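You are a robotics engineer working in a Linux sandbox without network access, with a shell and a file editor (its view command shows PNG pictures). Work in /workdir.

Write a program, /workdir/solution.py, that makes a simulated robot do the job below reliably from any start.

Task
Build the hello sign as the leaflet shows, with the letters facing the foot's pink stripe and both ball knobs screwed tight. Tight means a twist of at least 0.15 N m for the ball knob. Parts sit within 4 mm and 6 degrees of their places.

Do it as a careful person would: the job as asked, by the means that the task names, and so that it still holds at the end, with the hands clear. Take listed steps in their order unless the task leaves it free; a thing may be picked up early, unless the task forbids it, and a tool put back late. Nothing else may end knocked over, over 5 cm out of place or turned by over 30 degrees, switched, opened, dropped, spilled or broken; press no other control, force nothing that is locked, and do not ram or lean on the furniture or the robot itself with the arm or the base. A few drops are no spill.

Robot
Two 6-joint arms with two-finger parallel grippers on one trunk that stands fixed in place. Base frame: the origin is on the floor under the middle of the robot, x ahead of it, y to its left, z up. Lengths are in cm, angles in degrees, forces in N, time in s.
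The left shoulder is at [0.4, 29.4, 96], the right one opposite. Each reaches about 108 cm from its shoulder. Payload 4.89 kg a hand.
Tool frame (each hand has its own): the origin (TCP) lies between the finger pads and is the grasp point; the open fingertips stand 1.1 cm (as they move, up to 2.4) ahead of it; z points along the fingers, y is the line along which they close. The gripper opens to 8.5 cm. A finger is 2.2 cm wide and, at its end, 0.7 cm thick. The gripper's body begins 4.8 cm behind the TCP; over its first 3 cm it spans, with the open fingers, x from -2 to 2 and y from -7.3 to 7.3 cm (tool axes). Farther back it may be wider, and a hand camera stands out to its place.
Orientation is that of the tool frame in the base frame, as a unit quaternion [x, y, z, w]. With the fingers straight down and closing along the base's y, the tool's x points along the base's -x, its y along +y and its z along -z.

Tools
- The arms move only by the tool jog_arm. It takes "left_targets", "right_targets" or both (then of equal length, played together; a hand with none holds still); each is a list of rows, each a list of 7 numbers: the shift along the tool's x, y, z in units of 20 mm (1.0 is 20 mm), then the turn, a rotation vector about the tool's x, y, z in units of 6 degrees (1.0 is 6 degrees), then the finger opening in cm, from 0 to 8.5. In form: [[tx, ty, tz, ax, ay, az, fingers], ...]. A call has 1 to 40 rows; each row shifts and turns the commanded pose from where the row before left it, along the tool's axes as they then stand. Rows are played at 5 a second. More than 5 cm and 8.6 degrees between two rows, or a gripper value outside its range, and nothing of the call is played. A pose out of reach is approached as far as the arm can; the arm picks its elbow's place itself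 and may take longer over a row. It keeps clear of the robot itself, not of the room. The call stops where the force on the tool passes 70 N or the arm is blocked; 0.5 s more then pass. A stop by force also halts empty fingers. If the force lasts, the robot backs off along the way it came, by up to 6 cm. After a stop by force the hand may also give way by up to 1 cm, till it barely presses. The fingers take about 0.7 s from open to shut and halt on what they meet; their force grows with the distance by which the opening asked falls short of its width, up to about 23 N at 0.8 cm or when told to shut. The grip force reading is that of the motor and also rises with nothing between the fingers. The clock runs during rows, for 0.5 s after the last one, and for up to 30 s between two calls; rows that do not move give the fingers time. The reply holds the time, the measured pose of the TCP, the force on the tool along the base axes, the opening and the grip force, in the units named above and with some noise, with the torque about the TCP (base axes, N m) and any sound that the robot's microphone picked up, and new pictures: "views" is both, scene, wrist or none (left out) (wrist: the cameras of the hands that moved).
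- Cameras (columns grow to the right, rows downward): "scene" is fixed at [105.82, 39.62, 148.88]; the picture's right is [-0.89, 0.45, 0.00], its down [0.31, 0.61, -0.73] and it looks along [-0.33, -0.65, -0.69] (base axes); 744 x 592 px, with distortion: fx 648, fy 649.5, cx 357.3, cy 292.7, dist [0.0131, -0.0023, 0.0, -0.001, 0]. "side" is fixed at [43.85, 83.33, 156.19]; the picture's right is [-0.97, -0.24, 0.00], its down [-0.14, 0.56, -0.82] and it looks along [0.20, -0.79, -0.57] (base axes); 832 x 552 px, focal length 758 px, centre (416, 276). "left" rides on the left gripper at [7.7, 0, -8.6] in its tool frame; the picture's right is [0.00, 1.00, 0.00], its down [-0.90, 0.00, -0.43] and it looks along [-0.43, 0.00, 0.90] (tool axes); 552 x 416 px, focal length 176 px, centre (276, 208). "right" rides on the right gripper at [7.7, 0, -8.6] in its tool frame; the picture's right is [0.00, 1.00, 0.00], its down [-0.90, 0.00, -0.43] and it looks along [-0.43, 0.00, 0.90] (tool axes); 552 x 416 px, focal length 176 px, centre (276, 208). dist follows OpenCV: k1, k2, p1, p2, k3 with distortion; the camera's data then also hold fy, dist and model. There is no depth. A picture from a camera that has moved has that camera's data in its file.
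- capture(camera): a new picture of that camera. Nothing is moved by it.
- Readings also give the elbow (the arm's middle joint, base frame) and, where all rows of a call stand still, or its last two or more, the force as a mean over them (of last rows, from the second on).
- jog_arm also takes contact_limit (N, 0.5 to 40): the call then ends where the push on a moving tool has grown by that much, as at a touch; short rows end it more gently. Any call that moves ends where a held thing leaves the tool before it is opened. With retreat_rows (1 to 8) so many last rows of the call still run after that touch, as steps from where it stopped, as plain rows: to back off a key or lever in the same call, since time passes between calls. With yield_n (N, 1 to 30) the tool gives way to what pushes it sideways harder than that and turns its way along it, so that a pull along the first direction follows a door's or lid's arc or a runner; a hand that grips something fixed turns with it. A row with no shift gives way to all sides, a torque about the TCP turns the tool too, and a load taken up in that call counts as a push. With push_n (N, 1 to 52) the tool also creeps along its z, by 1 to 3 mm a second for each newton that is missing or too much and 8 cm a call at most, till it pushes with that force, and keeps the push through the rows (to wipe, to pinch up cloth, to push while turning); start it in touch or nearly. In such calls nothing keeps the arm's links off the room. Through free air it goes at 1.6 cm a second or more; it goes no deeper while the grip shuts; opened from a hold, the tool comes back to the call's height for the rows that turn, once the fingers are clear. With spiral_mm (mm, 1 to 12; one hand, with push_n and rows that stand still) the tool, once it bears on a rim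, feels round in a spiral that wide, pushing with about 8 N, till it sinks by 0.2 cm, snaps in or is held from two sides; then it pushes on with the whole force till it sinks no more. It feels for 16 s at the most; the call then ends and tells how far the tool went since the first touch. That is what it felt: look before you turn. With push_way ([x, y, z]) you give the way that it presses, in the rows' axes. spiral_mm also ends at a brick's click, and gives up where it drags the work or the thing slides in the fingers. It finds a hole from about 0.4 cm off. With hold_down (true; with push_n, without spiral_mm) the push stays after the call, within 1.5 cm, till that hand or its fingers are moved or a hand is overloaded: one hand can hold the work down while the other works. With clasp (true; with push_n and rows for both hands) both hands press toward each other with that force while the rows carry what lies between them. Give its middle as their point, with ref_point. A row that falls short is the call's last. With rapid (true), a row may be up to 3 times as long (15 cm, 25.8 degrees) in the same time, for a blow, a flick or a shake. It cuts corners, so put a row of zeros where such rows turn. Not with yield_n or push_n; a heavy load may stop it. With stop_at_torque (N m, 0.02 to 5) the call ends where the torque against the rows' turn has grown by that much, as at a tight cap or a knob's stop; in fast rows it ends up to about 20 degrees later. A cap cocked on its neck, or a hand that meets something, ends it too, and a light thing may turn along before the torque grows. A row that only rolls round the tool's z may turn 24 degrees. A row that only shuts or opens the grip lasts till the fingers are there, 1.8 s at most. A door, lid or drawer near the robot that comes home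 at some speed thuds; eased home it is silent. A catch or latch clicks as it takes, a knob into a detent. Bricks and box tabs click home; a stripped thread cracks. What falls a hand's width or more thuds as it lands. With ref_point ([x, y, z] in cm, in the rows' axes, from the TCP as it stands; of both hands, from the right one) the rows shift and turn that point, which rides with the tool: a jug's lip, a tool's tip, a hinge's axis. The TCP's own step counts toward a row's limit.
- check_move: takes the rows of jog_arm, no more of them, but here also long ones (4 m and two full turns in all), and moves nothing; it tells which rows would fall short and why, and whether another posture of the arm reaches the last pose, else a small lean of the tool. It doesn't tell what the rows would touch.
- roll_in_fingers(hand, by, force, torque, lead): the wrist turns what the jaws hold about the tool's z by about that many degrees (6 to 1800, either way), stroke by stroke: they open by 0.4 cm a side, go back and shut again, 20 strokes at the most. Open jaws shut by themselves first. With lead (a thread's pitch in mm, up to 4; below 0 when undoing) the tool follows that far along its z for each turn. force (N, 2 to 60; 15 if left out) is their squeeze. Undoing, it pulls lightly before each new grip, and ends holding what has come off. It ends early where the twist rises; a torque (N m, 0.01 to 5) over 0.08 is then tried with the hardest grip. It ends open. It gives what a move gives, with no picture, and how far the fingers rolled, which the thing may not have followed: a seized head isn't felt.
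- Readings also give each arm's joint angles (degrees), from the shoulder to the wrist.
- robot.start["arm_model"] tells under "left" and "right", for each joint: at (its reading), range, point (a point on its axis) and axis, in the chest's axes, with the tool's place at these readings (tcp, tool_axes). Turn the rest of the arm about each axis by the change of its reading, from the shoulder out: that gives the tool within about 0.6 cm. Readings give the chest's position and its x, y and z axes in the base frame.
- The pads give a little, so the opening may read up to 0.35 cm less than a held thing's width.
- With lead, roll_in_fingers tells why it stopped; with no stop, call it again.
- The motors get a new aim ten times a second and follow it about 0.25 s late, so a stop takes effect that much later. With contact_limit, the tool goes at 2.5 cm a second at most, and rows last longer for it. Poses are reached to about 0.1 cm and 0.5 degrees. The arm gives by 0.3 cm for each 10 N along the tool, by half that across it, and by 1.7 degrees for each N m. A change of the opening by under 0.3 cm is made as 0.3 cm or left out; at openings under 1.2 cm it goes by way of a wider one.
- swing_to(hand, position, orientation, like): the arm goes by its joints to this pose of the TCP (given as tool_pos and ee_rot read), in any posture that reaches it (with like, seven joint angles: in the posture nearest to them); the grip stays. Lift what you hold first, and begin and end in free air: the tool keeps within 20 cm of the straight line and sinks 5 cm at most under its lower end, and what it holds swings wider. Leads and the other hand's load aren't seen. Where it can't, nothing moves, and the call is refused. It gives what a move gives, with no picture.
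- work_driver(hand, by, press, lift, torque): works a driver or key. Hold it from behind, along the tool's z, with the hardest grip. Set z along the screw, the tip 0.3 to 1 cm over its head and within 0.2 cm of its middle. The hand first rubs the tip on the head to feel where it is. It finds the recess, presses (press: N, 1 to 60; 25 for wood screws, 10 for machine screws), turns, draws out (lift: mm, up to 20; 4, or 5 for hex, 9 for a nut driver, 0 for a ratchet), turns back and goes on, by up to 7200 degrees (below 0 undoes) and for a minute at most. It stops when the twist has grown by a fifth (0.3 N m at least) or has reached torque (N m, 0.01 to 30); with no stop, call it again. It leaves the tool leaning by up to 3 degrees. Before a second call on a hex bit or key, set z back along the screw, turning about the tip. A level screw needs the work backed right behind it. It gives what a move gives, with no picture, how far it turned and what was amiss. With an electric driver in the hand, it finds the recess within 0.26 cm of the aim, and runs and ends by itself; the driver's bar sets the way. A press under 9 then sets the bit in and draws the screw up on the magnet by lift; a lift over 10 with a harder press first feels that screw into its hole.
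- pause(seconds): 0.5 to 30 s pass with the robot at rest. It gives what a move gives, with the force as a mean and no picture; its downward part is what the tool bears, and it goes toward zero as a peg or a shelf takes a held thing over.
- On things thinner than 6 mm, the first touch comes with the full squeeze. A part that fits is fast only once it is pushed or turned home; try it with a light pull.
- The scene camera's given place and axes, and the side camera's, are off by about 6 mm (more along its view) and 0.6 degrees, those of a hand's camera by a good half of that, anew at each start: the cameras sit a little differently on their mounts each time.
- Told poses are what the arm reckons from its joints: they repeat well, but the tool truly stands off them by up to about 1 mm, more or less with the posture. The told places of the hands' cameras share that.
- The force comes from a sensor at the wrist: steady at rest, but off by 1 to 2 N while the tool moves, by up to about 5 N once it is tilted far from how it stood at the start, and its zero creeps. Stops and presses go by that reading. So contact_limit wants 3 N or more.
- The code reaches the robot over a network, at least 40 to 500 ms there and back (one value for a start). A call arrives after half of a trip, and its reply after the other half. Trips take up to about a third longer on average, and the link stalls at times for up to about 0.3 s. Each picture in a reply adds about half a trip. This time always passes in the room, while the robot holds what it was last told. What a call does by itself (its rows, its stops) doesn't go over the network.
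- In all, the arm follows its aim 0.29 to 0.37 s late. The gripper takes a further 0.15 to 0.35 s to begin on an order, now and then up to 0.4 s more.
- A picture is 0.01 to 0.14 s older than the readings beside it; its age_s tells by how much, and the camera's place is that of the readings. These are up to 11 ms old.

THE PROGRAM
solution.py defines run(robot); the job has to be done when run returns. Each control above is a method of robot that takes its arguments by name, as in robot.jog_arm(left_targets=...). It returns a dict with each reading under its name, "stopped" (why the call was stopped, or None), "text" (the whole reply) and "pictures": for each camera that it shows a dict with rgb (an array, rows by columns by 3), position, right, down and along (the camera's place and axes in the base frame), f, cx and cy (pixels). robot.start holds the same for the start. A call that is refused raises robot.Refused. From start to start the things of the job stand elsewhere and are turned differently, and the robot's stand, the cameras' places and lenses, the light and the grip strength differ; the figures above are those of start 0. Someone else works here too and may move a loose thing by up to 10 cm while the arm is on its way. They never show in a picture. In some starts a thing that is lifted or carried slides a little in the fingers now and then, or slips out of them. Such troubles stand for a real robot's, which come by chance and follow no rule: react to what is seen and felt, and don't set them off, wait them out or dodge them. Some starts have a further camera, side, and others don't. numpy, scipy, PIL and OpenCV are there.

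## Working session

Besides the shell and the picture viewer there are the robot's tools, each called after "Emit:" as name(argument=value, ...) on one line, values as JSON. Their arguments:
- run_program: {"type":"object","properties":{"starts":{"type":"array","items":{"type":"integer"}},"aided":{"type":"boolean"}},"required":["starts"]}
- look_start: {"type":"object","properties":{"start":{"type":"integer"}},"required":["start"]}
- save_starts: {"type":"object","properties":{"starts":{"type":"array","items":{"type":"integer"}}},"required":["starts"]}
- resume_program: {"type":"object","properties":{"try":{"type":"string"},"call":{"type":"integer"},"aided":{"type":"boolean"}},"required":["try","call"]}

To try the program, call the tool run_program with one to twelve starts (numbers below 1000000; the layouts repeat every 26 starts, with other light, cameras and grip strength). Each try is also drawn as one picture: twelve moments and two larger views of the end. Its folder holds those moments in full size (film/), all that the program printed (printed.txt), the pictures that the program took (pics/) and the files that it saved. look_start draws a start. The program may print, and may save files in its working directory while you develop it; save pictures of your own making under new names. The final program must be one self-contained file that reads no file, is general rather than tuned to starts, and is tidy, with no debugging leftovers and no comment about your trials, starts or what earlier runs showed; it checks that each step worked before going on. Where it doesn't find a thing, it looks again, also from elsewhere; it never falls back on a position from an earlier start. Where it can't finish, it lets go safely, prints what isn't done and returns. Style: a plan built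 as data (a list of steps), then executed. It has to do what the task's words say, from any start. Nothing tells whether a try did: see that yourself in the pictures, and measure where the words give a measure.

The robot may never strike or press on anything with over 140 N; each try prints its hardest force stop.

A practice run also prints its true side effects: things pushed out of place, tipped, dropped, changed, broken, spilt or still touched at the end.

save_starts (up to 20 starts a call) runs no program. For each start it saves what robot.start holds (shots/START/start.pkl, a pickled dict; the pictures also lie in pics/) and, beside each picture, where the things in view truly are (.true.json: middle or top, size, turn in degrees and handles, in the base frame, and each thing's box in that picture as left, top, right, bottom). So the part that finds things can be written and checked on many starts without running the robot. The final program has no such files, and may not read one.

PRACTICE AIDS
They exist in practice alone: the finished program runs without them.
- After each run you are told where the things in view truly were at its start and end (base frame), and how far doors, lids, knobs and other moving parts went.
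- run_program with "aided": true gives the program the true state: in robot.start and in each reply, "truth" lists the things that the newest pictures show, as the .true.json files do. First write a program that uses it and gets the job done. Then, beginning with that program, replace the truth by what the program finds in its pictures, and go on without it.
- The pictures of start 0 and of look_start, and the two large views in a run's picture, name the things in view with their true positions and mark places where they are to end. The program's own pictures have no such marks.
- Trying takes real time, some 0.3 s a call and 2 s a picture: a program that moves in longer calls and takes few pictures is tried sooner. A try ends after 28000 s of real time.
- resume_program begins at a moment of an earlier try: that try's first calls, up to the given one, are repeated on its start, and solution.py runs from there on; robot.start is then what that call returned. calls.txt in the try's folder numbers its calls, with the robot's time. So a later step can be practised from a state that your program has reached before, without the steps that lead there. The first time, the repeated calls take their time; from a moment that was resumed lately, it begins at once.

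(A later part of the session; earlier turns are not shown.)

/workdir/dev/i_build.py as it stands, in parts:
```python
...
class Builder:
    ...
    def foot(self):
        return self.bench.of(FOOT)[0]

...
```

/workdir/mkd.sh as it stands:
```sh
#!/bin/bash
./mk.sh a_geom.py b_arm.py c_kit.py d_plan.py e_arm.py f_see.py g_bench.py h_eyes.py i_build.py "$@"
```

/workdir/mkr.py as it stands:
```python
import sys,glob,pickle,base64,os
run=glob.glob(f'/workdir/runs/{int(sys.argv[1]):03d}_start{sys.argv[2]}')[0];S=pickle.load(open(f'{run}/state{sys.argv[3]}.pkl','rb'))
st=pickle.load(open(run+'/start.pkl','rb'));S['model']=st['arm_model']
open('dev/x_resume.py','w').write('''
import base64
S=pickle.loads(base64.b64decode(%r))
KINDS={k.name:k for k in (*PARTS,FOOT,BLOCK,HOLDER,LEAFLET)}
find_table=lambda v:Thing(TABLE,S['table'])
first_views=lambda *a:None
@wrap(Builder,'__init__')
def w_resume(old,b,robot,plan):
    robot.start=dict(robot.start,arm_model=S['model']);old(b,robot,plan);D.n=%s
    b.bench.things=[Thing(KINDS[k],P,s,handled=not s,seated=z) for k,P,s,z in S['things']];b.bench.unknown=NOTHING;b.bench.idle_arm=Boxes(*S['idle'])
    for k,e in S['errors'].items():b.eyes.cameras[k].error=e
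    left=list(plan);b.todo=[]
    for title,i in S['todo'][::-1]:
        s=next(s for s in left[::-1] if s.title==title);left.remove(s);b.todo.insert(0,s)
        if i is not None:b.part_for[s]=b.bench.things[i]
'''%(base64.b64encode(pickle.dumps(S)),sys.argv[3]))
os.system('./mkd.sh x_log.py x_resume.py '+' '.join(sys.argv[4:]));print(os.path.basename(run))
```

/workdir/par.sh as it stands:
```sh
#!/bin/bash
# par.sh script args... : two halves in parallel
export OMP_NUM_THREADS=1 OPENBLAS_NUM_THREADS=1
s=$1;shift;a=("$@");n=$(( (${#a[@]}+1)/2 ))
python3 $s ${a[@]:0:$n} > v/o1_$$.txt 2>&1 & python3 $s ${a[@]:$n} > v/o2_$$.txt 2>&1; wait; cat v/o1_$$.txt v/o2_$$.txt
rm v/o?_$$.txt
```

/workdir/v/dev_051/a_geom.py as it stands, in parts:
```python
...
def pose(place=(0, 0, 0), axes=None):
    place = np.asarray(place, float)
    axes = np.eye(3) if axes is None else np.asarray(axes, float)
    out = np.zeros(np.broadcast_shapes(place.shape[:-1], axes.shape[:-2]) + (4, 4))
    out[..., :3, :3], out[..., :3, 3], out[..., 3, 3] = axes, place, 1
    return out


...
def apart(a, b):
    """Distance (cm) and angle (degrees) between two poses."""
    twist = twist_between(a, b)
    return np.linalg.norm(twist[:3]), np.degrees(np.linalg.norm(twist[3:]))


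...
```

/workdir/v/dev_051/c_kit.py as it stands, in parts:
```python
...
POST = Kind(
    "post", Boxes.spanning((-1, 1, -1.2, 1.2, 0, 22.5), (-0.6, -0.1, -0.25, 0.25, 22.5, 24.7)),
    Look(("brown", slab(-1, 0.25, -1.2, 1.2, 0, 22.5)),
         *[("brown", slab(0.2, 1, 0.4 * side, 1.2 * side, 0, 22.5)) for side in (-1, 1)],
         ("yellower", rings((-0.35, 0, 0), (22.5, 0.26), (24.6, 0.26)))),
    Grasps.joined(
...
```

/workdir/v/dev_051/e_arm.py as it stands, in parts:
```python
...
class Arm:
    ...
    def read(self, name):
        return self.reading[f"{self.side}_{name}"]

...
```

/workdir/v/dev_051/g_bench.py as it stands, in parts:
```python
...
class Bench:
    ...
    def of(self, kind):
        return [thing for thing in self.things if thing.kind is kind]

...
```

```bash
cd /workdir && python3 - <<'EOF'
s=open('mkr.py').read()
s=s.replace("""        if i is not None:b.part_for[s]=b.bench.things[i]
""","""        if i is not None:b.part_for[s]=b.bench.things[i]
    for s in left:
        if s.kind is POST:b.part_for[s]=min(b.bench.of(POST),key=lambda p:apart(p.pose,b.foot.pose@s.seat)[0])
""")
open('mkr.py','w').write(s)
EOF
ls runs/051_start1020/*.pkl; python3 mkr.py 51 1020 161
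```

```text
runs/051_start1020/caps.pkl
runs/051_start1020/start.pkl
runs/051_start1020/state110.pkl
runs/051_start1020/state161.pkl
runs/051_start1020/state262.pkl
runs/051_start1020/state287.pkl
runs/051_start1020/state312.pkl
runs/051_start1020/state357.pkl
runs/051_start1020/state387.pkl
runs/051_start1020/state44.pkl
runs/051_start1020/state60.pkl
051_start1020
```

Emit:
resume_program(try="051_start1020", call=161, aided=true)

```text
start 1020: the program ran to its end; ended at 1605 s after 422 calls; force stops 0; side effects: none; picture: runs/052_start1020/film.png
truly, at the start (base frame, cm): sign foot middle [78.8, -24.7, 76.0], turned -77.0 degrees; grooved post middle [90.1, -2.9, 75.2], turned 178.0 degrees; grooved post middle [92.5, -37.4, 75.2], turned 6.0 degrees; letter tile middle [101.0, -0.6, 75.9], turned -29.0 degrees; letter tile middle [62.8, -14.1, 75.9], turned -142.0 degrees; letter tile middle [98.1, -13.5, 75.9], turned -7.0 degrees; letter tile middle [85.2, -7.9, 75.9], turned -102.0 degrees; letter tile middle [67.1, -25.2, 75.9], turned 116.0 degrees; top rail middle [74.5, -52.0, 74.6], turned 142.0 degrees; heart topper middle [64.0, -53.7, 78.3], turned -90.0 degrees; wooden tulip middle [64.2, -48.1, 82.3], turned -90.0 degrees; wooden tulip middle [64.0, -37.0, 79.8], turned -90.0 degrees; wooden tulip middle [63.9, -42.7, 81.1], turned -90.0 degrees; ball knob middle [58.3, -42.9, 75.3], turned 3.0 degrees; ball knob middle [79.4, -39.0, 75.3], turned 21.0 degrees; tulip block middle [64.0, -45.5, 75.6], turned -90.0 degrees
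truly, at the end (base frame, cm): sign foot middle [78.7, -24.7, 76.0], turned -77.0 degrees; grooved post middle [77.8, -20.8, 87.0], turned -77.0 degrees; grooved post middle [79.6, -28.6, 87.0], turned 102.0 degrees; letter tile middle [78.7, -24.8, 79.9], turned -77.0 degrees; letter tile middle [78.7, -24.7, 87.5], turned -77.0 degrees; letter tile middle [78.7, -24.7, 83.7], turned -77.0 degrees; letter tile middle [78.7, -24.7, 91.3], turned -78.0 degrees; letter tile middle [78.7, -24.7, 95.1], turned -78.0 degrees; top rail middle [78.8, -24.6, 97.7], turned 103.0 degrees; heart topper middle [78.8, -24.6, 99.5], turned -78.0 degrees; wooden tulip middle [79.1, -16.2, 82.3], turned -62.0 degrees; wooden tulip middle [75.0, -17.5, 79.8], turned -35.0 degrees; wooden tulip middle [80.6, -32.5, 81.1], turned 145.0 degrees; ball knob middle [77.8, -20.5, 99.9], turned -112.0 degrees; ball knob middle [79.7, -28.9, 99.9], turned 103.0 degrees
```

```bash
cd /workdir && ls runs | tail -3 && cat runs/052_start1020/printed.txt; grep "PRINT\|STEP\|sight<\|post_tops" runs/052_start1020/log.txt | cut -c1-200
```

```text
050_start1023
051_start1020
052_start1020
STEP 161 slide in the letter O t 0 cpu 1
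REFIT 192 post_tops post True like 143 0.76 moved 0.00 0.1 | err [ 0.11 -0.01 -0.05] yaw -0 tilt 0/0 -> err [ 0.12 -0.01 -0.05] yaw -0 tilt 0/0
REFIT 192 post_tops post True like 38 0.76 moved 0.04 1.5 | err [ 0.07 -0.01 -0.05] yaw -0 tilt 0/0 -> err [-0.2   0.   -0.05] yaw -0 tilt 1/0
STEP 207 slide in the letter L t 505.3 cpu 3
REFIT 223 post_tops post True like 91 0.64 moved 0.00 0.2 | err [ 0.01 -0.05 -0.05] yaw -0 tilt 0/0 -> err [ 0.04 -0.04 -0.05] yaw -0 tilt 0/0
REFIT 223 post_tops post True like 90 0.67 moved 0.00 0.1 | err [-0.03 -0.05 -0.05] yaw -0 tilt 0/0 -> err [-0.01 -0.05 -0.05] yaw -0 tilt 0/0
STEP 232 slide in the letter L t 556.8 cpu 4
REFIT 247 post_tops post True like 92 0.68 moved 0.00 0.2 | err [ 0.01 -0.04 -0.05] yaw -0 tilt 0/0 -> err [ 0.04 -0.06 -0.05] yaw -0 tilt 0/0
REFIT 247 post_tops post True like 91 0.71 moved 0.01 0.2 | err [-0.03 -0.04 -0.05] yaw -0 tilt 0/0 -> err [-0.   -0.07 -0.05] yaw -0 tilt 0/0
STEP 257 slide in the letter E t 609.0 cpu 5
REFIT 288 post_tops post True like 144 0.81 moved 0.00 0.3 | err [-0.   -0.04 -0.05] yaw -0 tilt 0/0 -> err [ 0.02 -0.04 -0.05] yaw -1 tilt 0/0
REFIT 288 post_tops post True like 37 0.38 moved 0.03 1.3 | err [-0.05 -0.04 -0.05] yaw -0 tilt 0/0 -> err [-0.28 -0.03 -0.05] yaw -0 tilt 1/0
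STEP 303 slide in the letter H t 702.2 cpu 8
REFIT 320 post_tops post True like 144 0.80 moved 0.01 0.5 | err [ 0.02 -0.09 -0.05] yaw 1 tilt 0/1 -> err [ 0.02 -0.02 -0.05] yaw 0 tilt 0/1
REFIT 320 post_tops post True like 37 0.42 moved 0.04 1.4 | err [ 0.07 -0.   -0.05] yaw -0 tilt 0/0 -> err [-0.19  0.01 -0.05] yaw -0 tilt 1/0
STEP 330 put on the top rail t 764.8 cpu 9
REFIT 345 post_tops post True like 86 0.80 moved 0.00 0.3 | err [-0.   -0.12 -0.05] yaw 1 tilt 0/1 -> err [ 0.03 -0.11 -0.05] yaw 0 tilt 0/1
REFIT 345 post_tops post False like 34 0.41 moved 0.00 0.0 | err [ 0.15 -0.03 -0.05] yaw -0 tilt 0/1 -> err [ 0.15 -0.03 -0.05] yaw -0 tilt 0/1
STEP 353 screw on the left knob t 808.6 cpu 10
REFIT 393 post_tops post True like 101 0.83 moved 0.00 0.3 | err [ 0.01 -0.02 -0.05] yaw 2 tilt 0/0 -> err [ 0.03 -0.01 -0.05] yaw 1 tilt 0/0
REFIT 393 post_tops post True like 65 0.57 moved 0.00 0.1 | err [ 0.06 -0.03 -0.05] yaw -0 tilt 0/0 -> err [ 0.04 -0.01 -0.05] yaw -0 tilt 0/0
STEP 407 screw on the right knob t 1083.9 cpu 17
REFIT 447 post_tops post True like 65 0.88 moved 0.00 0.3 | err [ 0.01 -0.03 -0.05] yaw -0 tilt 0/0 -> err [ 0.02 -0.04 -0.05] yaw -1 tilt 0/0
REFIT 447 post_tops post True like 61 0.48 moved 0.01 0.3 | err [-0.04 -0.04 -0.05] yaw -0 tilt 0/0 -> err [ 0.01 -0.01 -0.05] yaw -0 tilt 0/0
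STEP 461 plug in the heart t 1346.5 cpu 24
REFIT 500 post_tops post True like 65 0.86 moved 0.00 0.2 | err [ 0.11 -0.02 -0.05] yaw -0 tilt 0/0 -> err [ 0.12 -0.03 -0.05] yaw -0 tilt 0/0
REFIT 500 post_tops post True like 33 0.36 moved 0.00 0.0 | err [ 0.07 -0.02 -0.05] yaw 1 tilt 0/0 -> err [ 0.08 -0.02 -0.05] yaw 1 tilt 0/0
STEP 509 plug in the yellow tulip t 1446.4 cpu 29
STEP 533 plug in the red tulip t 1497.1 cpu 30
STEP 556 plug in the purple tulip t 1541.5 cpu 31
STEP 579 draw the hand back t 1593.8 cpu 33
PRINT 583 FINAL post 0.05/0/0, post 0.05/1/0, O 0.13/0/0, L 0.10/0/0, L 0.10/0/0, E 0.10/1/0, H 0.10/1/0, rail 0.14/0/0, knob 0.07/0/0, knob 0.06/0/0, heart 0.15/1/0, yellow 0.09/0/0, red 0.26/0/2, pu
```

View /workdir/runs/052_start1020/film.png

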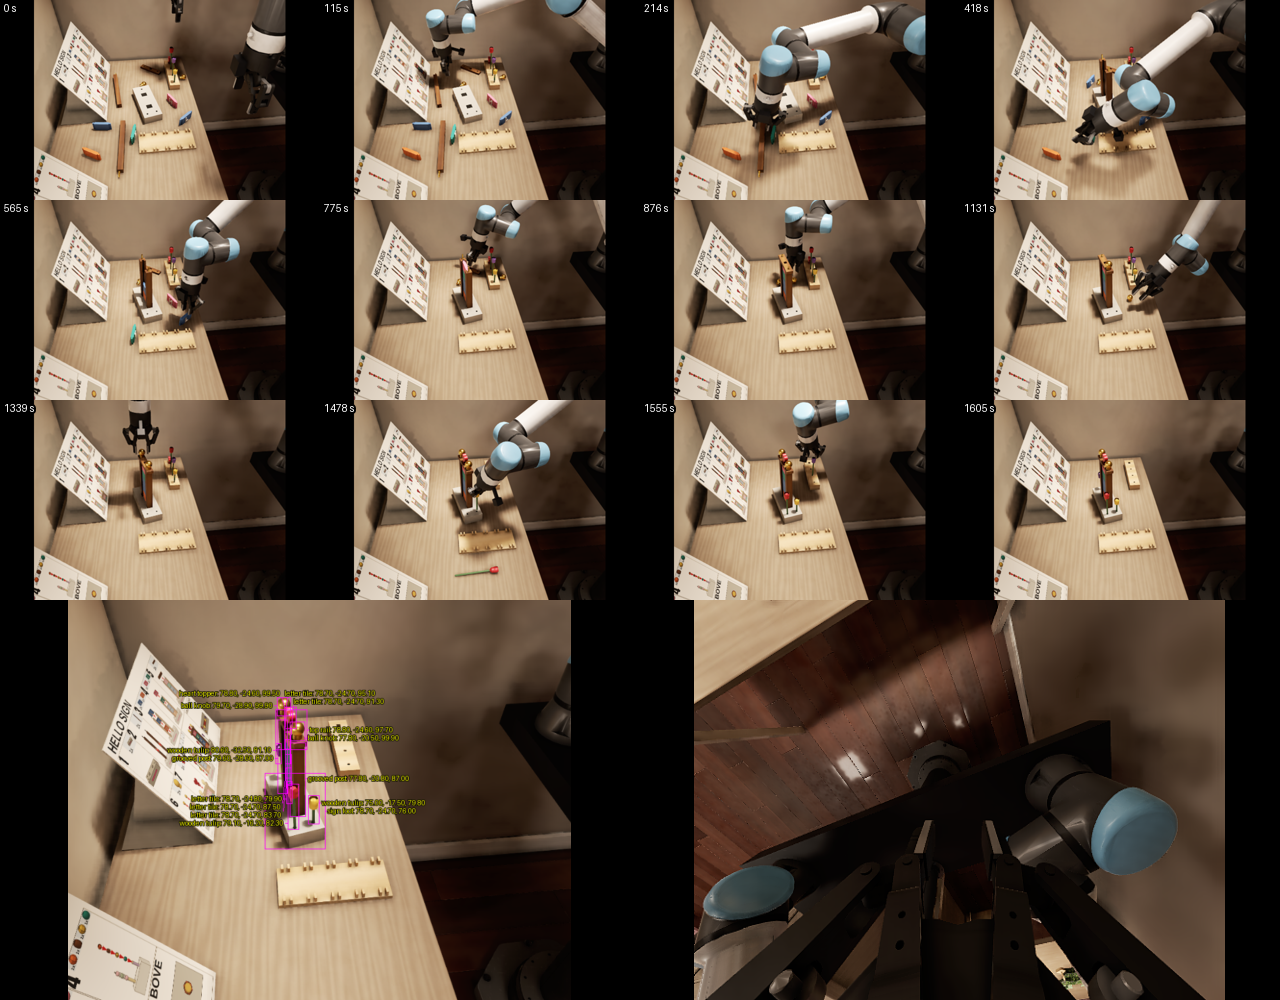

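```bash
cd /workdir && grep -n "sight\|post_tops\|enter" mock.py | cut -c1-160; (time ./par.sh mock.py 3 6 10 11) 2>&1 | tail -12 | cut -c1-200; ./mkd.sh; cp solution.py v/final_B.py; md5sum solution.py; awk 'length>120' solution.py | wc -l; python3 -m pyflakes solution.py 2>/dev/null | head; python3 -c "import ast;ast.parse(open('solution.py').read())"; diff v/final_A.py solution.py | wc -l
```

```text
3 40s calls 383 rows 2518 pics 99 post~ post post~ post O L L~ L E H rail knob~ knob knob~ knob red^ heart yellow red purple 
6 38s calls 407 rows 2602 pics 105 L^ post~ post post~ post O~ O L L E~ E H rail knob~ knob knob~ knob red^ heart yellow red purple 
10 43s calls 440 rows 2896 pics 109 post~ post~ post post~ post O~ O~ O L L~ L E~ E H rail knob~ knob knob~ knob red^ heart yellow red purple 
11 45s calls 384 rows 2536 pics 101 post~ post post~ post O L L E H rail knob~ knob~ knob knob~ knob red^ heart yellow red purple 

real	1m30.153s
user	2m34.560s
sys	0m12.230s
43b6c4bfe225adbc1902011ce71ce1ca  solution.py
0
47
```

Emit:
run_program(starts=[1024,1025,1026,1027,1028,1029,1030,1031,1032,1033,1034,1046])

```text
start 1024: the program ran to its end; ended at 1726 s after 646 calls; force stops 0; side effects: none; picture: runs/053_start1024/film.png
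truly, at the start (base frame, cm): sign foot middle [85.1, -32.5, 76.0], turned -89.0 degrees; grooved post middle [103.1, -10.2, 75.2], turned 176.0 degrees; grooved post middle [102.0, -39.3, 75.2], turned 9.0 degrees; letter tile middle [95.7, -7.8, 74.7], turned -104.0 degrees; letter tile middle [70.3, -19.3, 75.9], turned -77.0 degrees; letter tile middle [93.5, -19.2, 75.9], turned -170.0 degrees; letter tile middle [90.9, 9.0, 75.9], turned -158.0 degrees; letter tile middle [77.0, -19.9, 75.9], turned -96.0 degrees; top rail middle [94.4, -43.4, 74.6], turned 93.0 degrees; heart topper middle [70.2, -55.2, 78.3], turned -89.0 degrees; wooden tulip middle [70.2, -49.5, 82.3], turned -89.0 degrees; wooden tulip middle [69.7, -38.5, 79.8], turned -89.0 degrees; wooden tulip middle [69.8, -44.1, 81.1], turned -89.0 degrees; ball knob middle [85.6, -60.0, 75.3], turned -157.0 degrees; ball knob middle [80.0, -49.7, 75.3], turned -55.0 degrees; tulip block middle [70.0, -47.0, 75.6], turned -89.0 degrees
truly, at the end (base frame, cm): sign foot middle [85.1, -32.5, 76.0], turned -89.0 degrees; grooved post middle [85.0, -28.5, 87.0], turned -89.0 degrees; grooved post middle [85.2, -36.5, 87.0], turned 91.0 degrees; letter tile middle [85.0, -32.5, 79.9], turned 92.0 degrees; letter tile middle [85.0, -32.5, 83.7], turned -88.0 degrees; letter tile middle [85.0, -32.5, 87.5], turned -88.0 degrees; letter tile middle [85.0, -32.5, 91.3], turned -88.0 degrees; letter tile middle [85.0, -32.4, 95.1], turned -89.0 degrees; top rail middle [85.1, -32.6, 97.7], turned 92.0 degrees; heart topper middle [85.2, -32.5, 99.5], turned -88.0 degrees; wooden tulip middle [87.0, -24.4, 82.3], turned -44.0 degrees; wooden tulip middle [82.8, -24.8, 79.8], turned -51.0 degrees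; wooden tulip middle [85.3, -40.5, 81.0], turned -39.0 degrees; ball knob middle [85.2, -36.8, 99.9], turned -91.0 degrees; ball knob middle [85.0, -28.2, 99.9], turned -160.0 degrees

start 1025: the program ran to its end; ended at 1445 s after 571 calls; force stops 0; side effects: none; picture: runs/053_start1025/film.png
truly, at the start (base frame, cm): sign foot middle [76.5, -30.0, 76.0], turned -90.0 degrees; grooved post middle [92.3, -13.1, 75.2], turned -178.0 degrees; grooved post middle [90.3, -50.1, 75.2], turned -4.0 degrees; letter tile middle [63.1, -20.0, 75.9], turned -60.0 degrees; letter tile middle [66.2, -31.6, 75.9], turned 135.0 degrees; letter tile middle [77.5, -16.8, 75.9], turned -179.0 degrees; letter tile middle [59.3, -29.7, 75.9], turned -77.0 degrees; letter tile middle [82.8, -7.5, 76.9], turned -116.0 degrees; top rail middle [75.8, -52.0, 74.6], turned 16.0 degrees; heart topper middle [64.8, -57.0, 78.3], turned -77.0 degrees; wooden tulip middle [63.7, -51.4, 82.3], turned -77.0 degrees; wooden tulip middle [60.9, -40.7, 79.8], turned -77.0 degrees; wooden tulip middle [62.2, -46.2, 81.1], turned -77.0 degrees; ball knob middle [85.1, -37.9, 75.3], turned -52.0 degrees; ball knob middle [89.7, -30.1, 75.3], turned 42.0 degrees; tile holder middle [75.0, -6.2, 75.1], turned -86.0 degrees
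truly, at the end (base frame, cm): sign foot middle [76.5, -30.0, 76.0], turned -90.0 degrees; grooved post middle [76.5, -26.0, 87.0], turned -91.0 degrees; grooved post middle [76.5, -34.0, 87.0], turned 89.0 degrees; letter tile middle [76.4, -30.0, 79.9], turned -90.0 degrees; letter tile middle [76.4, -29.9, 87.5], turned -90.0 degrees; letter tile middle [76.4, -30.0, 83.7], turned -90.0 degrees; letter tile middle [76.4, -30.0, 91.3], turned -90.0 degrees; letter tile middle [76.4, -29.9, 95.1], turned -90.0 degrees; top rail middle [76.6, -30.1, 97.7], turned -90.0 degrees; heart topper middle [76.5, -30.0, 99.5], turned -90.0 degrees; wooden tulip middle [78.7, -22.0, 82.3], turned -75.0 degrees; wooden tulip middle [74.5, -22.2, 79.8], turned -47.0 degrees; wooden tulip middle [76.4, -38.0, 81.1], turned 97.0 degrees; ball knob middle [76.5, -34.3, 99.9], turned 25.0 degrees; ball knob middle [76.5, -25.7, 99.9], turned 84.0 degrees

start 1026: the program ran to its end; ended at 1458 s after 585 calls; force stops 0; side effects: none; picture: runs/053_start1026/film.png
truly, at the start (base frame, cm): sign foot middle [68.5, -16.3, 76.0], turned 46.0 degrees; grooved post middle [93.2, 1.1, 75.2], turned -172.0 degrees; grooved post middle [92.9, -28.5, 75.2], turned 2.0 degrees; letter tile middle [78.5, 11.6, 75.9], turned 105.0 degrees; letter tile middle [82.9, -18.8, 75.9], turned -94.0 degrees; letter tile middle [86.7, 12.3, 75.9], turned 80.0 degrees; letter tile middle [59.7, 1.5, 75.9], turned -70.0 degrees; letter tile middle [65.1, 11.3, 75.9], turned 3.0 degrees; top rail middle [79.4, -38.0, 74.6], turned 33.0 degrees; heart topper middle [68.7, -53.4, 78.3], turned -85.0 degrees; wooden tulip middle [68.3, -47.7, 82.3], turned -85.0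 degrees; wooden tulip middle [67.2, -36.7, 79.8], turned -85.0 degrees; wooden tulip middle [67.6, -42.4, 81.1], turned -85.0 degrees; ball knob middle [91.2, -51.1, 75.3], turned 144.0 degrees; ball knob middle [60.3, -48.0, 75.3], turned -88.0 degrees; tile holder middle [72.5, 1.0, 75.1], turned -90.0 degrees
truly, at the end (base frame, cm): sign foot middle [68.5, -16.3, 76.0], turned 46.0 degrees; grooved post middle [65.7, -19.2, 87.0], turned 44.0 degrees; grooved post middle [71.3, -13.4, 87.0], turned -135.0 degrees; letter tile middle [68.5, -16.4, 79.9], turned 46.0 degrees; letter tile middle [68.6, -16.4, 83.7], turned 46.0 degrees; letter tile middle [68.5, -16.4, 87.5], turned 46.0 degrees; letter tile middle [68.6, -16.4, 91.3], turned 46.0 degrees; letter tile middle [68.5, -16.4, 95.1], turned 46.0 degrees; top rail middle [68.6, -16.3, 97.7], turned 46.0 degrees; heart topper middle [68.5, -16.3, 99.5], turned -135.0 degrees; wooden tulip middle [61.4, -20.5, 82.3], turned 92.0 degrees; wooden tulip middle [64.6, -23.3, 79.8], turned 122.0 degrees; wooden tulip middle [74.2, -10.6, 81.1], turned -78.0 degrees; ball knob middle [71.5, -13.2, 99.9], turned -143.0 degrees; ball knob middle [65.5, -19.4, 99.9], turned 61.0 degrees

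start 1027: the program ran to its end; ended at 1334 s after 560 calls; force stops 0; side effects: none; picture: runs/053_start1027/film.png
truly, at the start (base frame, cm): sign foot middle [76.3, -29.4, 76.0], turned -73.0 degrees; grooved post middle [89.2, -10.9, 75.2], turned -175.0 degrees; grooved post middle [88.5, -39.9, 75.2], turned -5.0 degrees; letter tile middle [81.5, -13.2, 75.9], turned -105.0 degrees; letter tile middle [60.3, -13.8, 75.9], turned -88.0 degrees; letter tile middle [62.2, -30.5, 75.9], turned -143.0 degrees; letter tile middle [78.9, 7.1, 75.9], turned -169.0 degrees; letter tile middle [97.4, -8.8, 75.9], turned -75.0 degrees; top rail middle [73.5, -57.3, 74.6], turned 21.0 degrees; heart topper middle [60.9, -54.4, 78.3], turned -93.0 degrees; wooden tulip middle [61.4, -48.7, 82.3], turned -93.0 degrees; wooden tulip middle [61.9, -37.7, 79.8], turned -93.0 degrees; wooden tulip middle [61.5, -43.3, 81.1], turned -93.0 degrees; ball knob middle [82.8, -45.1, 75.3], turned 92.0 degrees; ball knob middle [65.4, -19.1, 75.3], turned 152.0 degrees; tile holder middle [72.5, -4.0, 75.1], turned -90.0 degrees
truly, at the end (base frame, cm): sign foot middle [76.3, -29.4, 76.0], turned -73.0 degrees; grooved post middle [77.5, -33.2, 87.0], turned 107.0 degrees; grooved post middle [75.1, -25.6, 87.0], turned -74.0 degrees; letter tile middle [76.2, -29.5, 79.9], turned -73.0 degrees; letter tile middle [76.2, -29.5, 87.5], turned -73.0 degrees; letter tile middle [76.2, -29.4, 83.7], turned -73.0 degrees; letter tile middle [76.2, -29.4, 91.3], turned -73.0 degrees; letter tile middle [76.2, -29.4, 95.1], turned -73.0 degrees; top rail middle [76.3, -29.3, 97.7], turned 107.0 degrees; heart topper middle [76.3, -29.3, 99.5], turned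 106.0 degrees; wooden tulip middle [76.1, -21.2, 82.3], turned -88.0 degrees; wooden tulip middle [72.1, -22.5, 79.8], turned -16.0 degrees; wooden tulip middle [78.6, -37.1, 81.1], turned -36.0 degrees; ball knob middle [75.0, -25.3, 99.9], turned -45.0 degrees; ball knob middle [77.6, -33.5, 99.9], turned 134.0 degrees

start 1028: the program ran to its end; ended at 1828 s after 793 calls; force stops 0; side effects: none; picture: runs/053_start1028/film.png
truly, at the start (base frame, cm): sign foot middle [78.4, -16.4, 76.0], turned -3.0 degrees; grooved post middle [101.1, -6.7, 75.2], turned -176.0 degrees; grooved post middle [99.4, -34.7, 75.2], turned -2.0 degrees; letter tile middle [78.7, -25.7, 75.9], turned -8.0 degrees; letter tile middle [84.1, -5.9, 75.9], turned 98.0 degrees; letter tile middle [72.7, 14.3, 75.9], turned -94.0 degrees; letter tile middle [83.3, 11.7, 75.9], turned 144.0 degrees; letter tile middle [96.4, 0.9, 74.7], turned 95.0 degrees; top rail middle [91.2, -34.5, 74.6], turned 70.0 degrees; heart topper middle [74.7, -52.2, 78.3], turned -83.0 degrees; wooden tulip middle [74.2, -46.6, 82.3], turned -83.0 degrees; wooden tulip middle [72.6, -35.7, 79.8], turned -83.0 degrees; wooden tulip middle [73.3, -41.3, 81.1], turned -83.0 degrees; ball knob middle [86.4, -24.5, 75.3], turned 50.0 degrees; ball knob middle [81.5, -42.8, 75.3], turned 21.0 degrees; tulip block middle [73.7, -44.1, 75.6], turned -83.0 degrees
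truly, at the end (base frame, cm): sign foot middle [78.4, -16.4, 76.0], turned -3.0 degrees; grooved post middle [82.3, -16.6, 87.0], turned 177.0 degrees; grooved post middle [74.4, -16.3, 87.0], turned -3.0 degrees; letter tile middle [78.4, -16.6, 79.9], turned -3.0 degrees; letter tile middle [78.4, -16.5, 87.5], turned -2.0 degrees; letter tile middle [78.4, -16.5, 83.7], turned -2.0 degrees; letter tile middle [78.4, -16.5, 91.3], turned -3.0 degrees; letter tile middle [78.3, -16.5, 95.1], turned 177.0 degrees; top rail middle [78.3, -16.5, 97.7], turned 178.0 degrees; heart topper middle [78.3, -16.5, 99.5], turned -2.0 degrees; wooden tulip middle [70.5, -14.0, 82.3], turned -33.0 degrees; wooden tulip middle [70.5, -18.2, 79.8], turned 72.0 degrees; wooden tulip middle [86.4, -16.8, 81.0], turned 89.0 degrees; ball knob middle [82.7, -16.6, 99.9], turned -75.0 degrees; ball knob middle [74.1, -16.3, 99.9], turned -104.0 degrees
Trouble while trying to slide in the letter L: the letter L is not in the fingers as it should be.
Trouble while trying to slide in the letter L: stopped in row 1 (right hand): the held thing left the tool; the commanded pose is now the measured one.
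Trouble while trying to slide in the letter L: stopped in row 6 (right hand): the held thing left the tool; the commanded pose is now the measured one.
Trouble while trying to plug in the yellow tulip: stopped in row 10 (right hand): the held thing left the tool; the commanded pose is now the measured one.

start 1029: the program ran to its end; ended at 1886 s after 694 calls; force stops 0; side effects: none; picture: runs/053_start1029/film.png
truly, at the start (base frame, cm): sign foot middle [79.5, -22.4, 76.0], turned -107.0 degrees; grooved post middle [90.5, -9.5, 75.2], turned 173.0 degrees; grooved post middle [92.0, -39.2, 75.2], turned -9.0 degrees; letter tile middle [63.0, -26.1, 75.9], turned -84.0 degrees; letter tile middle [66.4, -18.1, 75.9], turned -144.0 degrees; letter tile middle [102.1, -7.3, 75.9], turned 167.0 degrees; letter tile middle [66.9, 10.9, 75.9], turned -36.0 degrees; letter tile middle [59.1, -8.1, 74.7], turned 81.0 degrees; top rail middle [75.3, -47.3, 74.6], turned -33.0 degrees; heart topper middle [60.3, -53.3, 78.3], turned -95.0 degrees; wooden tulip middle [61.0, -47.7, 82.3], turned -95.0 degrees; wooden tulip middle [61.8, -36.7, 79.8], turned -95.0 degrees; wooden tulip middle [61.2, -42.3, 81.1], turned -95.0 degrees; ball knob middle [73.8, -39.0, 75.3], turned -94.0 degrees; ball knob middle [67.6, -28.1, 75.3], turned 162.0 degrees; tulip block middle [61.0, -45.2, 75.6], turned -95.0 degrees
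truly, at the end (base frame, cm): sign foot middle [79.5, -22.4, 76.0], turned -107.0 degrees; grooved post middle [80.6, -18.6, 87.0], turned -108.0 degrees; grooved post middle [78.3, -26.2, 87.0], turned 72.0 degrees; letter tile middle [79.4, -22.4, 79.9], turned -106.0 degrees; letter tile middle [79.4, -22.3, 87.5], turned -106.0 degrees; letter tile middle [79.4, -22.4, 83.7], turned -106.0 degrees; letter tile middle [79.4, -22.3, 91.3], turned -106.0 degrees; letter tile middle [79.4, -22.3, 95.1], turned -106.0 degrees; top rail middle [79.5, -22.4, 97.7], turned 73.0 degrees; heart topper middle [79.5, -22.4, 99.5], turned 72.0 degrees; wooden tulip middle [83.8, -15.5, 82.3], turned -91.0 degrees; wooden tulip middle [79.7, -14.3, 79.8], turned -28.0 degrees; wooden tulip middle [77.2, -30.0, 81.1], turned 77.0 degrees; ball knob middle [78.2, -26.5, 99.9], turned 152.0 degrees; ball knob middle [80.7, -18.2, 99.9], turned -170.0 degrees
Trouble while trying to slide in the letter O: the letter O does not go home.
Trouble while trying to slide in the letter E: stopped in row 12 (right hand): the held thing left the tool; the commanded pose is now the measured one.
Trouble while trying to slide in the letter E: the letter E does not go home.

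start 1030: the program ran to its end; ended at 1837 s after 734 calls; force stops 0; side effects: none; picture: runs/053_start1030/film.png
truly, at the start (base frame, cm): sign foot middle [76.2, -15.8, 76.0], turned -31.0 degrees; grooved post middle [91.0, -5.1, 75.2], turned 178.0 degrees; grooved post middle [91.4, -35.6, 75.2], turned 2.0 degrees; letter tile middle [86.8, 9.3, 75.9], turned -86.0 degrees; letter tile middle [58.3, -4.8, 75.9], turned -126.0 degrees; letter tile middle [99.5, -5.4, 75.9], turned 119.0 degrees; letter tile middle [74.6, 14.0, 75.9], turned -179.0 degrees; letter tile middle [86.8, 1.6, 74.7], turned -81.0 degrees; top rail middle [80.0, -33.7, 74.6], turned 45.0 degrees; heart topper middle [66.1, -51.0, 78.3], turned -74.0 degrees; wooden tulip middle [64.6, -45.5, 82.3], turned -74.0 degrees; wooden tulip middle [61.4, -34.9, 79.8], turned -74.0 degrees; wooden tulip middle [62.9, -40.4, 81.1], turned -74.0 degrees; ball knob middle [60.1, -17.5, 75.2], turned -88.0 degrees; ball knob middle [74.0, -50.0, 75.3], turned 45.0 degrees; tulip block middle [63.8, -43.1, 75.6], turned -74.0 degrees
truly, at the end (base frame, cm): sign foot middle [76.2, -15.8, 76.0], turned -31.0 degrees; grooved post middle [79.6, -17.8, 87.0], turned 149.0 degrees; grooved post middle [72.8, -13.7, 87.0], turned -33.0 degrees; letter tile middle [76.2, -15.9, 79.9], turned -31.0 degrees; letter tile middle [76.2, -15.9, 87.5], turned -31.0 degrees; letter tile middle [76.1, -15.9, 83.7], turned -31.0 degrees; letter tile middle [76.2, -15.9, 91.3], turned -31.0 degrees; letter tile middle [76.2, -15.9, 95.1], turned 149.0 degrees; top rail middle [76.1, -15.7, 97.7], turned 149.0 degrees; heart topper middle [76.1, -15.8, 99.5], turned -31.0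 degrees; wooden tulip middle [70.4, -9.9, 82.3], turned -46.0 degrees; wooden tulip middle [68.4, -13.6, 79.8], turned 50.0 degrees; wooden tulip middle [83.2, -19.9, 81.1], turned -136.0 degrees; ball knob middle [79.9, -18.0, 99.9], turned -92.0 degrees; ball knob middle [72.5, -13.6, 99.9], turned 135.0 degrees
Trouble while trying to slide in the letter H: the letter H is not in the fingers as it should be.
Trouble while trying to screw on the right knob: stopped in row 6 (right hand): the held thing left the tool; the commanded pose is now the measured one.
Trouble while trying to plug in the heart: the heart does not go home.

start 1031: the program ran to its end; ended at 2471 s after 1025 calls; force stops 0; side effects: none; picture: runs/053_start1031/film.png
truly, at the start (base frame, cm): sign foot middle [80.0, -20.5, 76.0], turned -112.0 degrees; grooved post middle [91.1, -4.0, 75.2], turned 177.0 degrees; grooved post middle [91.3, -39.6, 75.2], turned 4.0 degrees; letter tile middle [102.0, 0.2, 75.9], turned 1.0 degrees; letter tile middle [83.9, 1.8, 74.7], turned 89.0 degrees; letter tile middle [75.4, -0.3, 76.9], turned -170.0 degrees; letter tile middle [59.2, -9.9, 75.9], turned -70.0 degrees; letter tile middle [68.3, 14.0, 75.9], turned 118.0 degrees; top rail middle [64.8, -22.5, 74.6], turned -51.0 degrees; heart topper middle [64.0, -48.7, 78.3], turned -90.0 degrees; wooden tulip middle [64.2, -43.0, 82.3], turned -90.0 degrees; wooden tulip middle [64.0, -32.0, 79.8], turned -90.0 degrees; wooden tulip middle [64.0, -37.6, 81.1], turned -90.0 degrees; ball knob middle [68.0, -13.0, 75.3], turned -26.0 degrees; ball knob middle [79.5, -40.7, 75.3], turned -116.0 degrees; tile holder middle [70.6, 0.4, 75.1], turned -87.0 degrees
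truly, at the end (base frame, cm): sign foot middle [76.1, -24.0, 76.0], turned -112.0 degrees; grooved post middle [81.2, -12.7, 86.8], turned -123.0 degrees; grooved post middle [77.8, -20.2, 87.0], turned 68.0 degrees; letter tile middle [79.3, -16.6, 79.9], turned -114.0 degrees; letter tile middle [79.3, -16.5, 83.7], turned -114.0 degrees; letter tile middle [79.3, -16.4, 87.5], turned -113.0 degrees; letter tile middle [79.3, -16.4, 91.3], turned -113.0 degrees; letter tile middle [79.4, -16.3, 95.1], turned -113.0 degrees; top rail middle [79.6, -16.2, 97.6], turned 65.0 degrees; heart topper middle [75.9, -36.2, 76.2], turned -151.0 degrees; wooden tulip middle [78.0, 12.6, 74.8], turned -92.0 degrees; wooden tulip middle [64.0, -32.0, 79.8], turned -90.0 degrees; wooden tulip middle [64.0, -37.6, 81.1], turned -90.0 degrees; ball knob middle [81.5, -12.2, 99.8], turned 99.0 degrees; ball knob middle [77.7, -20.2, 100.0], turned 119.0 degrees
Trouble while trying to plug in the left post: the post is not seen in its place.
Trouble while trying to screw on the left knob: the knob has left the fingers.
Trouble while trying to screw on the left knob: the knob is not seen in its place.
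Trouble while trying to screw on the right knob: the knob has left the fingers.
Trouble while trying to screw on the right knob: the knob is not seen in its place.
Trouble while trying to plug in the heart: the heart is not seen in its place.
Trouble while trying to plug in the heart: the heart does not go home.
Trouble while trying to plug in the heart: the fingers met something on the way to the heart.
Trouble while trying to plug in the heart: the fingers met something on the way to the heart.
Trouble while trying to plug in the heart: the fingers met something on the way to the heart.
Trouble while trying to plug in the heart: the fingers met something on the way to the heart.
Not done: plug in the heart; plug in the yellow tulip; plug in the red tulip; plug in the purple tulip; draw the hand back

start 1032: the program ran to its end; ended at 1633 s after 615 calls; force stops 0; side effects: none; picture: runs/053_start1032/film.png
truly, at the start (base frame, cm): sign foot middle [44.3, -63.6, 76.0], turned -134.0 degrees; grooved post middle [71.6, -55.6, 75.2], turned 142.0 degrees; grooved post middle [44.1, -83.5, 75.2], turned -44.0 degrees; letter tile middle [61.0, -36.1, 75.9], turned -26.0 degrees; letter tile middle [35.9, -51.3, 75.9], turned 59.0 degrees; letter tile middle [79.4, -63.1, 75.9], turned -12.0 degrees; letter tile middle [39.4, -55.1, 75.9], turned -145.0 degrees; letter tile middle [51.5, -46.3, 76.9], turned 173.0 degrees; top rail middle [32.1, -77.1, 74.6], turned 124.0 degrees; heart topper middle [17.9, -68.6, 78.3], turned -135.0 degrees; wooden tulip middle [22.0, -64.7, 82.3], turned -135.0 degrees; wooden tulip middle [29.7, -56.7, 79.8], turned -135.0 degrees; wooden tulip middle [25.7, -60.7, 81.1], turned -135.0 degrees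; ball knob middle [19.1, -82.6, 75.3], turned 124.0 degrees; ball knob middle [57.7, -68.2, 75.3], turned 53.0 degrees; tulip block middle [23.7, -62.7, 75.6], turned -135.0 degrees
truly, at the end (base frame, cm): sign foot middle [44.3, -63.6, 76.0], turned -134.0 degrees; grooved post middle [47.1, -60.7, 87.0], turned -135.0 degrees; grooved post middle [41.5, -66.4, 87.0], turned 45.0 degrees; letter tile middle [44.2, -63.5, 79.9], turned -134.0 degrees; letter tile middle [44.2, -63.5, 83.7], turned -134.0 degrees; letter tile middle [44.2, -63.5, 87.5], turned -134.0 degrees; letter tile middle [44.2, -63.5, 91.3], turned -134.0 degrees; letter tile middle [44.2, -63.5, 95.1], turned -134.0 degrees; top rail middle [44.2, -63.6, 97.7], turned -133.0 degrees; heart topper middle [44.2, -63.6, 99.5], turned -133.0 degrees; wooden tulip middle [51.4, -59.3, 82.3], turned -137.0 degrees; wooden tulip middle [48.2, -56.5, 79.8], turned -89.0 degrees; wooden tulip middle [38.7, -69.2, 81.1], turned 66.0 degrees; ball knob middle [41.3, -66.7, 99.9], turned -44.0 degrees; ball knob middle [47.3, -60.4, 99.9], turned -31.0 degrees; tulip block middle [23.7, -62.8, 75.6], turned -135.0 degrees
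Trouble while trying to plug in the right post: stopped in row 4 (right hand): the held thing left the tool; the commanded pose is now the measured one.
Trouble while trying to plug in the heart: stopped in row 11 (right hand): the held thing left the tool; the commanded pose is now the measured one.

start 1033: the program ran to its end; ended at 1575 s after 616 calls; force stops 0; side effects: none; picture: runs/053_start1033/film.png
truly, at the start (base frame, cm): sign foot middle [71.6, -24.2, 76.0], turned 29.0 degrees; grooved post middle [90.5, -8.1, 75.2], turned -180.0 degrees; grooved post middle [91.3, -44.6, 75.2], turned 6.0 degrees; letter tile middle [98.3, -5.5, 75.9], turned -51.0 degrees; letter tile middle [58.5, -15.2, 75.9], turned 92.0 degrees; letter tile middle [81.7, -35.0, 75.9], turned 178.0 degrees; letter tile middle [68.4, 5.4, 75.9], turned 175.0 degrees; letter tile middle [79.3, 5.2, 75.9], turned 18.0 degrees; top rail middle [74.6, -54.5, 74.6], turned 159.0 degrees; heart topper middle [64.0, -53.7, 78.3], turned -90.0 degrees; wooden tulip middle [64.2, -48.0, 82.3], turned -90.0 degrees; wooden tulip middle [64.0, -37.0, 79.8], turned -90.0 degrees; wooden tulip middle [64.0, -42.6, 81.1], turned -90.0 degrees; ball knob middle [85.6, -11.8, 75.3], turned 91.0 degrees; ball knob middle [73.5, -39.8, 75.3], turned -108.0 degrees; tulip block middle [64.0, -45.5, 75.6], turned -90.0 degrees
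truly, at the end (base frame, cm): sign foot middle [71.6, -24.2, 76.0], turned 29.0 degrees; grooved post middle [68.1, -26.1, 87.0], turned 27.0 degrees; grooved post middle [75.1, -22.3, 87.0], turned -152.0 degrees; letter tile middle [71.6, -24.3, 79.9], turned 29.0 degrees; letter tile middle [71.6, -24.3, 87.5], turned 29.0 degrees; letter tile middle [71.6, -24.3, 83.7], turned 29.0 degrees; letter tile middle [71.6, -24.3, 91.3], turned 29.0 degrees; letter tile middle [71.6, -24.3, 95.1], turned 30.0 degrees; top rail middle [71.6, -24.3, 97.7], turned 29.0 degrees; heart topper middle [71.6, -24.2, 99.5], turned -151.0 degrees; wooden tulip middle [63.5, -26.2, 82.3], turned 28.0 degrees; wooden tulip middle [65.8, -29.8, 79.8], turned 10.0 degrees; wooden tulip middle [78.6, -20.3, 81.1], turned -78.0 degrees; ball knob middle [75.4, -22.1, 99.9], turned 57.0 degrees; ball knob middle [67.8, -26.3, 99.9], turned -165.0 degrees
Trouble while trying to put on the top rail: the rail is not in the fingers as it should be.

start 1034: the program ran to its end; ended at 1702 s after 674 calls; force stops 0; side effects: none; picture: runs/053_start1034/film.png
truly, at the start (base frame, cm): sign foot middle [80.9, -28.6, 76.0], turned -92.0 degrees; grooved post middle [97.2, -3.8, 75.2], turned 177.0 degrees; grooved post middle [98.5, -45.1, 75.2], turned -3.0 degrees; letter tile middle [62.7, -8.1, 75.9], turned -111.0 degrees; letter tile middle [87.6, -10.0, 75.9], turned 180.0 degrees; letter tile middle [74.6, 9.4, 75.9], turned -9.0 degrees; letter tile middle [72.0, -16.3, 75.9], turned 117.0 degrees; letter tile middle [65.5, -32.1, 75.9], turned 177.0 degrees; top rail middle [78.1, -51.4, 74.6], turned 136.0 degrees; heart topper middle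 [67.9, -55.8, 78.3], turned -85.0 degrees; wooden tulip middle [67.6, -50.2, 82.3], turned -85.0 degrees; wooden tulip middle [66.5, -39.2, 79.8], turned -85.0 degrees; wooden tulip middle [66.9, -44.8, 81.1], turned -85.0 degrees; ball knob middle [87.3, -43.7, 75.3], turned 0.0 degrees; ball knob middle [85.5, -14.6, 75.3], turned -87.0 degrees; tulip block middle [67.2, -47.7, 75.6], turned -85.0 degrees
truly, at the end (base frame, cm): sign foot middle [80.9, -28.6, 76.0], turned -92.0 degrees; grooved post middle [81.1, -24.7, 87.0], turned -93.0 degrees; grooved post middle [80.8, -32.6, 87.0], turned 87.0 degrees; letter tile middle [80.8, -28.6, 79.9], turned -92.0 degrees; letter tile middle [80.8, -28.6, 87.5], turned -92.0 degrees; letter tile middle [80.8, -28.6, 83.7], turned -92.0 degrees; letter tile middle [80.8, -28.6, 91.3], turned -92.0 degrees; letter tile middle [80.8, -28.6, 95.1], turned -92.0 degrees; top rail middle [80.9, -28.7, 97.7], turned 89.0 degrees; heart topper middle [80.9, -28.6, 99.5], turned 87.0 degrees; wooden tulip middle [83.5, -20.8, 82.3], turned -108.0 degrees; wooden tulip middle [79.2, -20.7, 79.8], turned 132.0 degrees; wooden tulip middle [80.6, -36.8, 81.1], turned 13.0 degrees; ball knob middle [80.8, -32.9, 99.9], turned 73.0 degrees; ball knob middle [81.1, -24.3, 99.9], turned 32.0 degrees
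Trouble while trying to plug in the yellow tulip: stopped in row 7 (right hand): the held thing left the tool; the commanded pose is now the measured one.

start 1046: the program ran to its end; ended at 1518 s after 603 calls; force stops 0; side effects: none; picture: runs/053_start1046/film.png
truly, at the start (base frame, cm): sign foot middle [78.8, -24.6, 76.0], turned -77.0 degrees; grooved post middle [90.1, -2.9, 75.2], turned 178.0 degrees; grooved post middle [92.5, -37.3, 75.2], turned 6.0 degrees; letter tile middle [101.0, -0.6, 75.9], turned -29.0 degrees; letter tile middle [62.8, -14.1, 75.9], turned -142.0 degrees; letter tile middle [98.1, -13.5, 75.9], turned -7.0 degrees; letter tile middle [85.2, -7.9, 75.9], turned -102.0 degrees; letter tile middle [67.1, -25.2, 75.9], turned 116.0 degrees; top rail middle [74.5, -52.0, 74.6], turned 142.0 degrees; heart topper middle [64.0, -53.7, 78.3], turned -90.0 degrees; wooden tulip middle [64.2, -48.0, 82.3], turned -90.0 degrees; wooden tulip middle [64.0, -37.0, 79.8], turned -90.0 degrees; wooden tulip middle [64.0, -42.6, 81.1], turned -90.0 degrees; ball knob middle [58.3, -42.9, 75.3], turned 3.0 degrees; ball knob middle [79.4, -39.0, 75.3], turned 21.0 degrees; tulip block middle [64.0, -45.5, 75.6], turned -90.0 degrees
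truly, at the end (base frame, cm): sign foot middle [78.8, -24.6, 76.0], turned -77.0 degrees; grooved post middle [77.9, -20.8, 87.0], turned -78.0 degrees; grooved post middle [79.6, -28.5, 87.0], turned 101.0 degrees; letter tile middle [78.7, -24.6, 79.9], turned -77.0 degrees; letter tile middle [78.7, -24.6, 87.5], turned -77.0 degrees; letter tile middle [78.7, -24.7, 83.7], turned -76.0 degrees; letter tile middle [78.6, -24.7, 91.3], turned -76.0 degrees; letter tile middle [78.6, -24.7, 95.1], turned -76.0 degrees; top rail middle [78.8, -24.6, 97.7], turned 104.0 degrees; heart topper middle [78.8, -24.6, 99.5], turned 102.0 degrees; wooden tulip middle [79.0, -16.3, 82.3], turned -139.0 degrees; wooden tulip middle [75.0, -17.5, 79.8], turned 4.0 degrees; wooden tulip middle [80.5, -32.5, 81.0], turned 142.0 degrees; ball knob middle [79.7, -28.9, 99.9], turned 128.0 degrees; ball knob middle [77.8, -20.4, 99.9], turned 28.0 degrees
```

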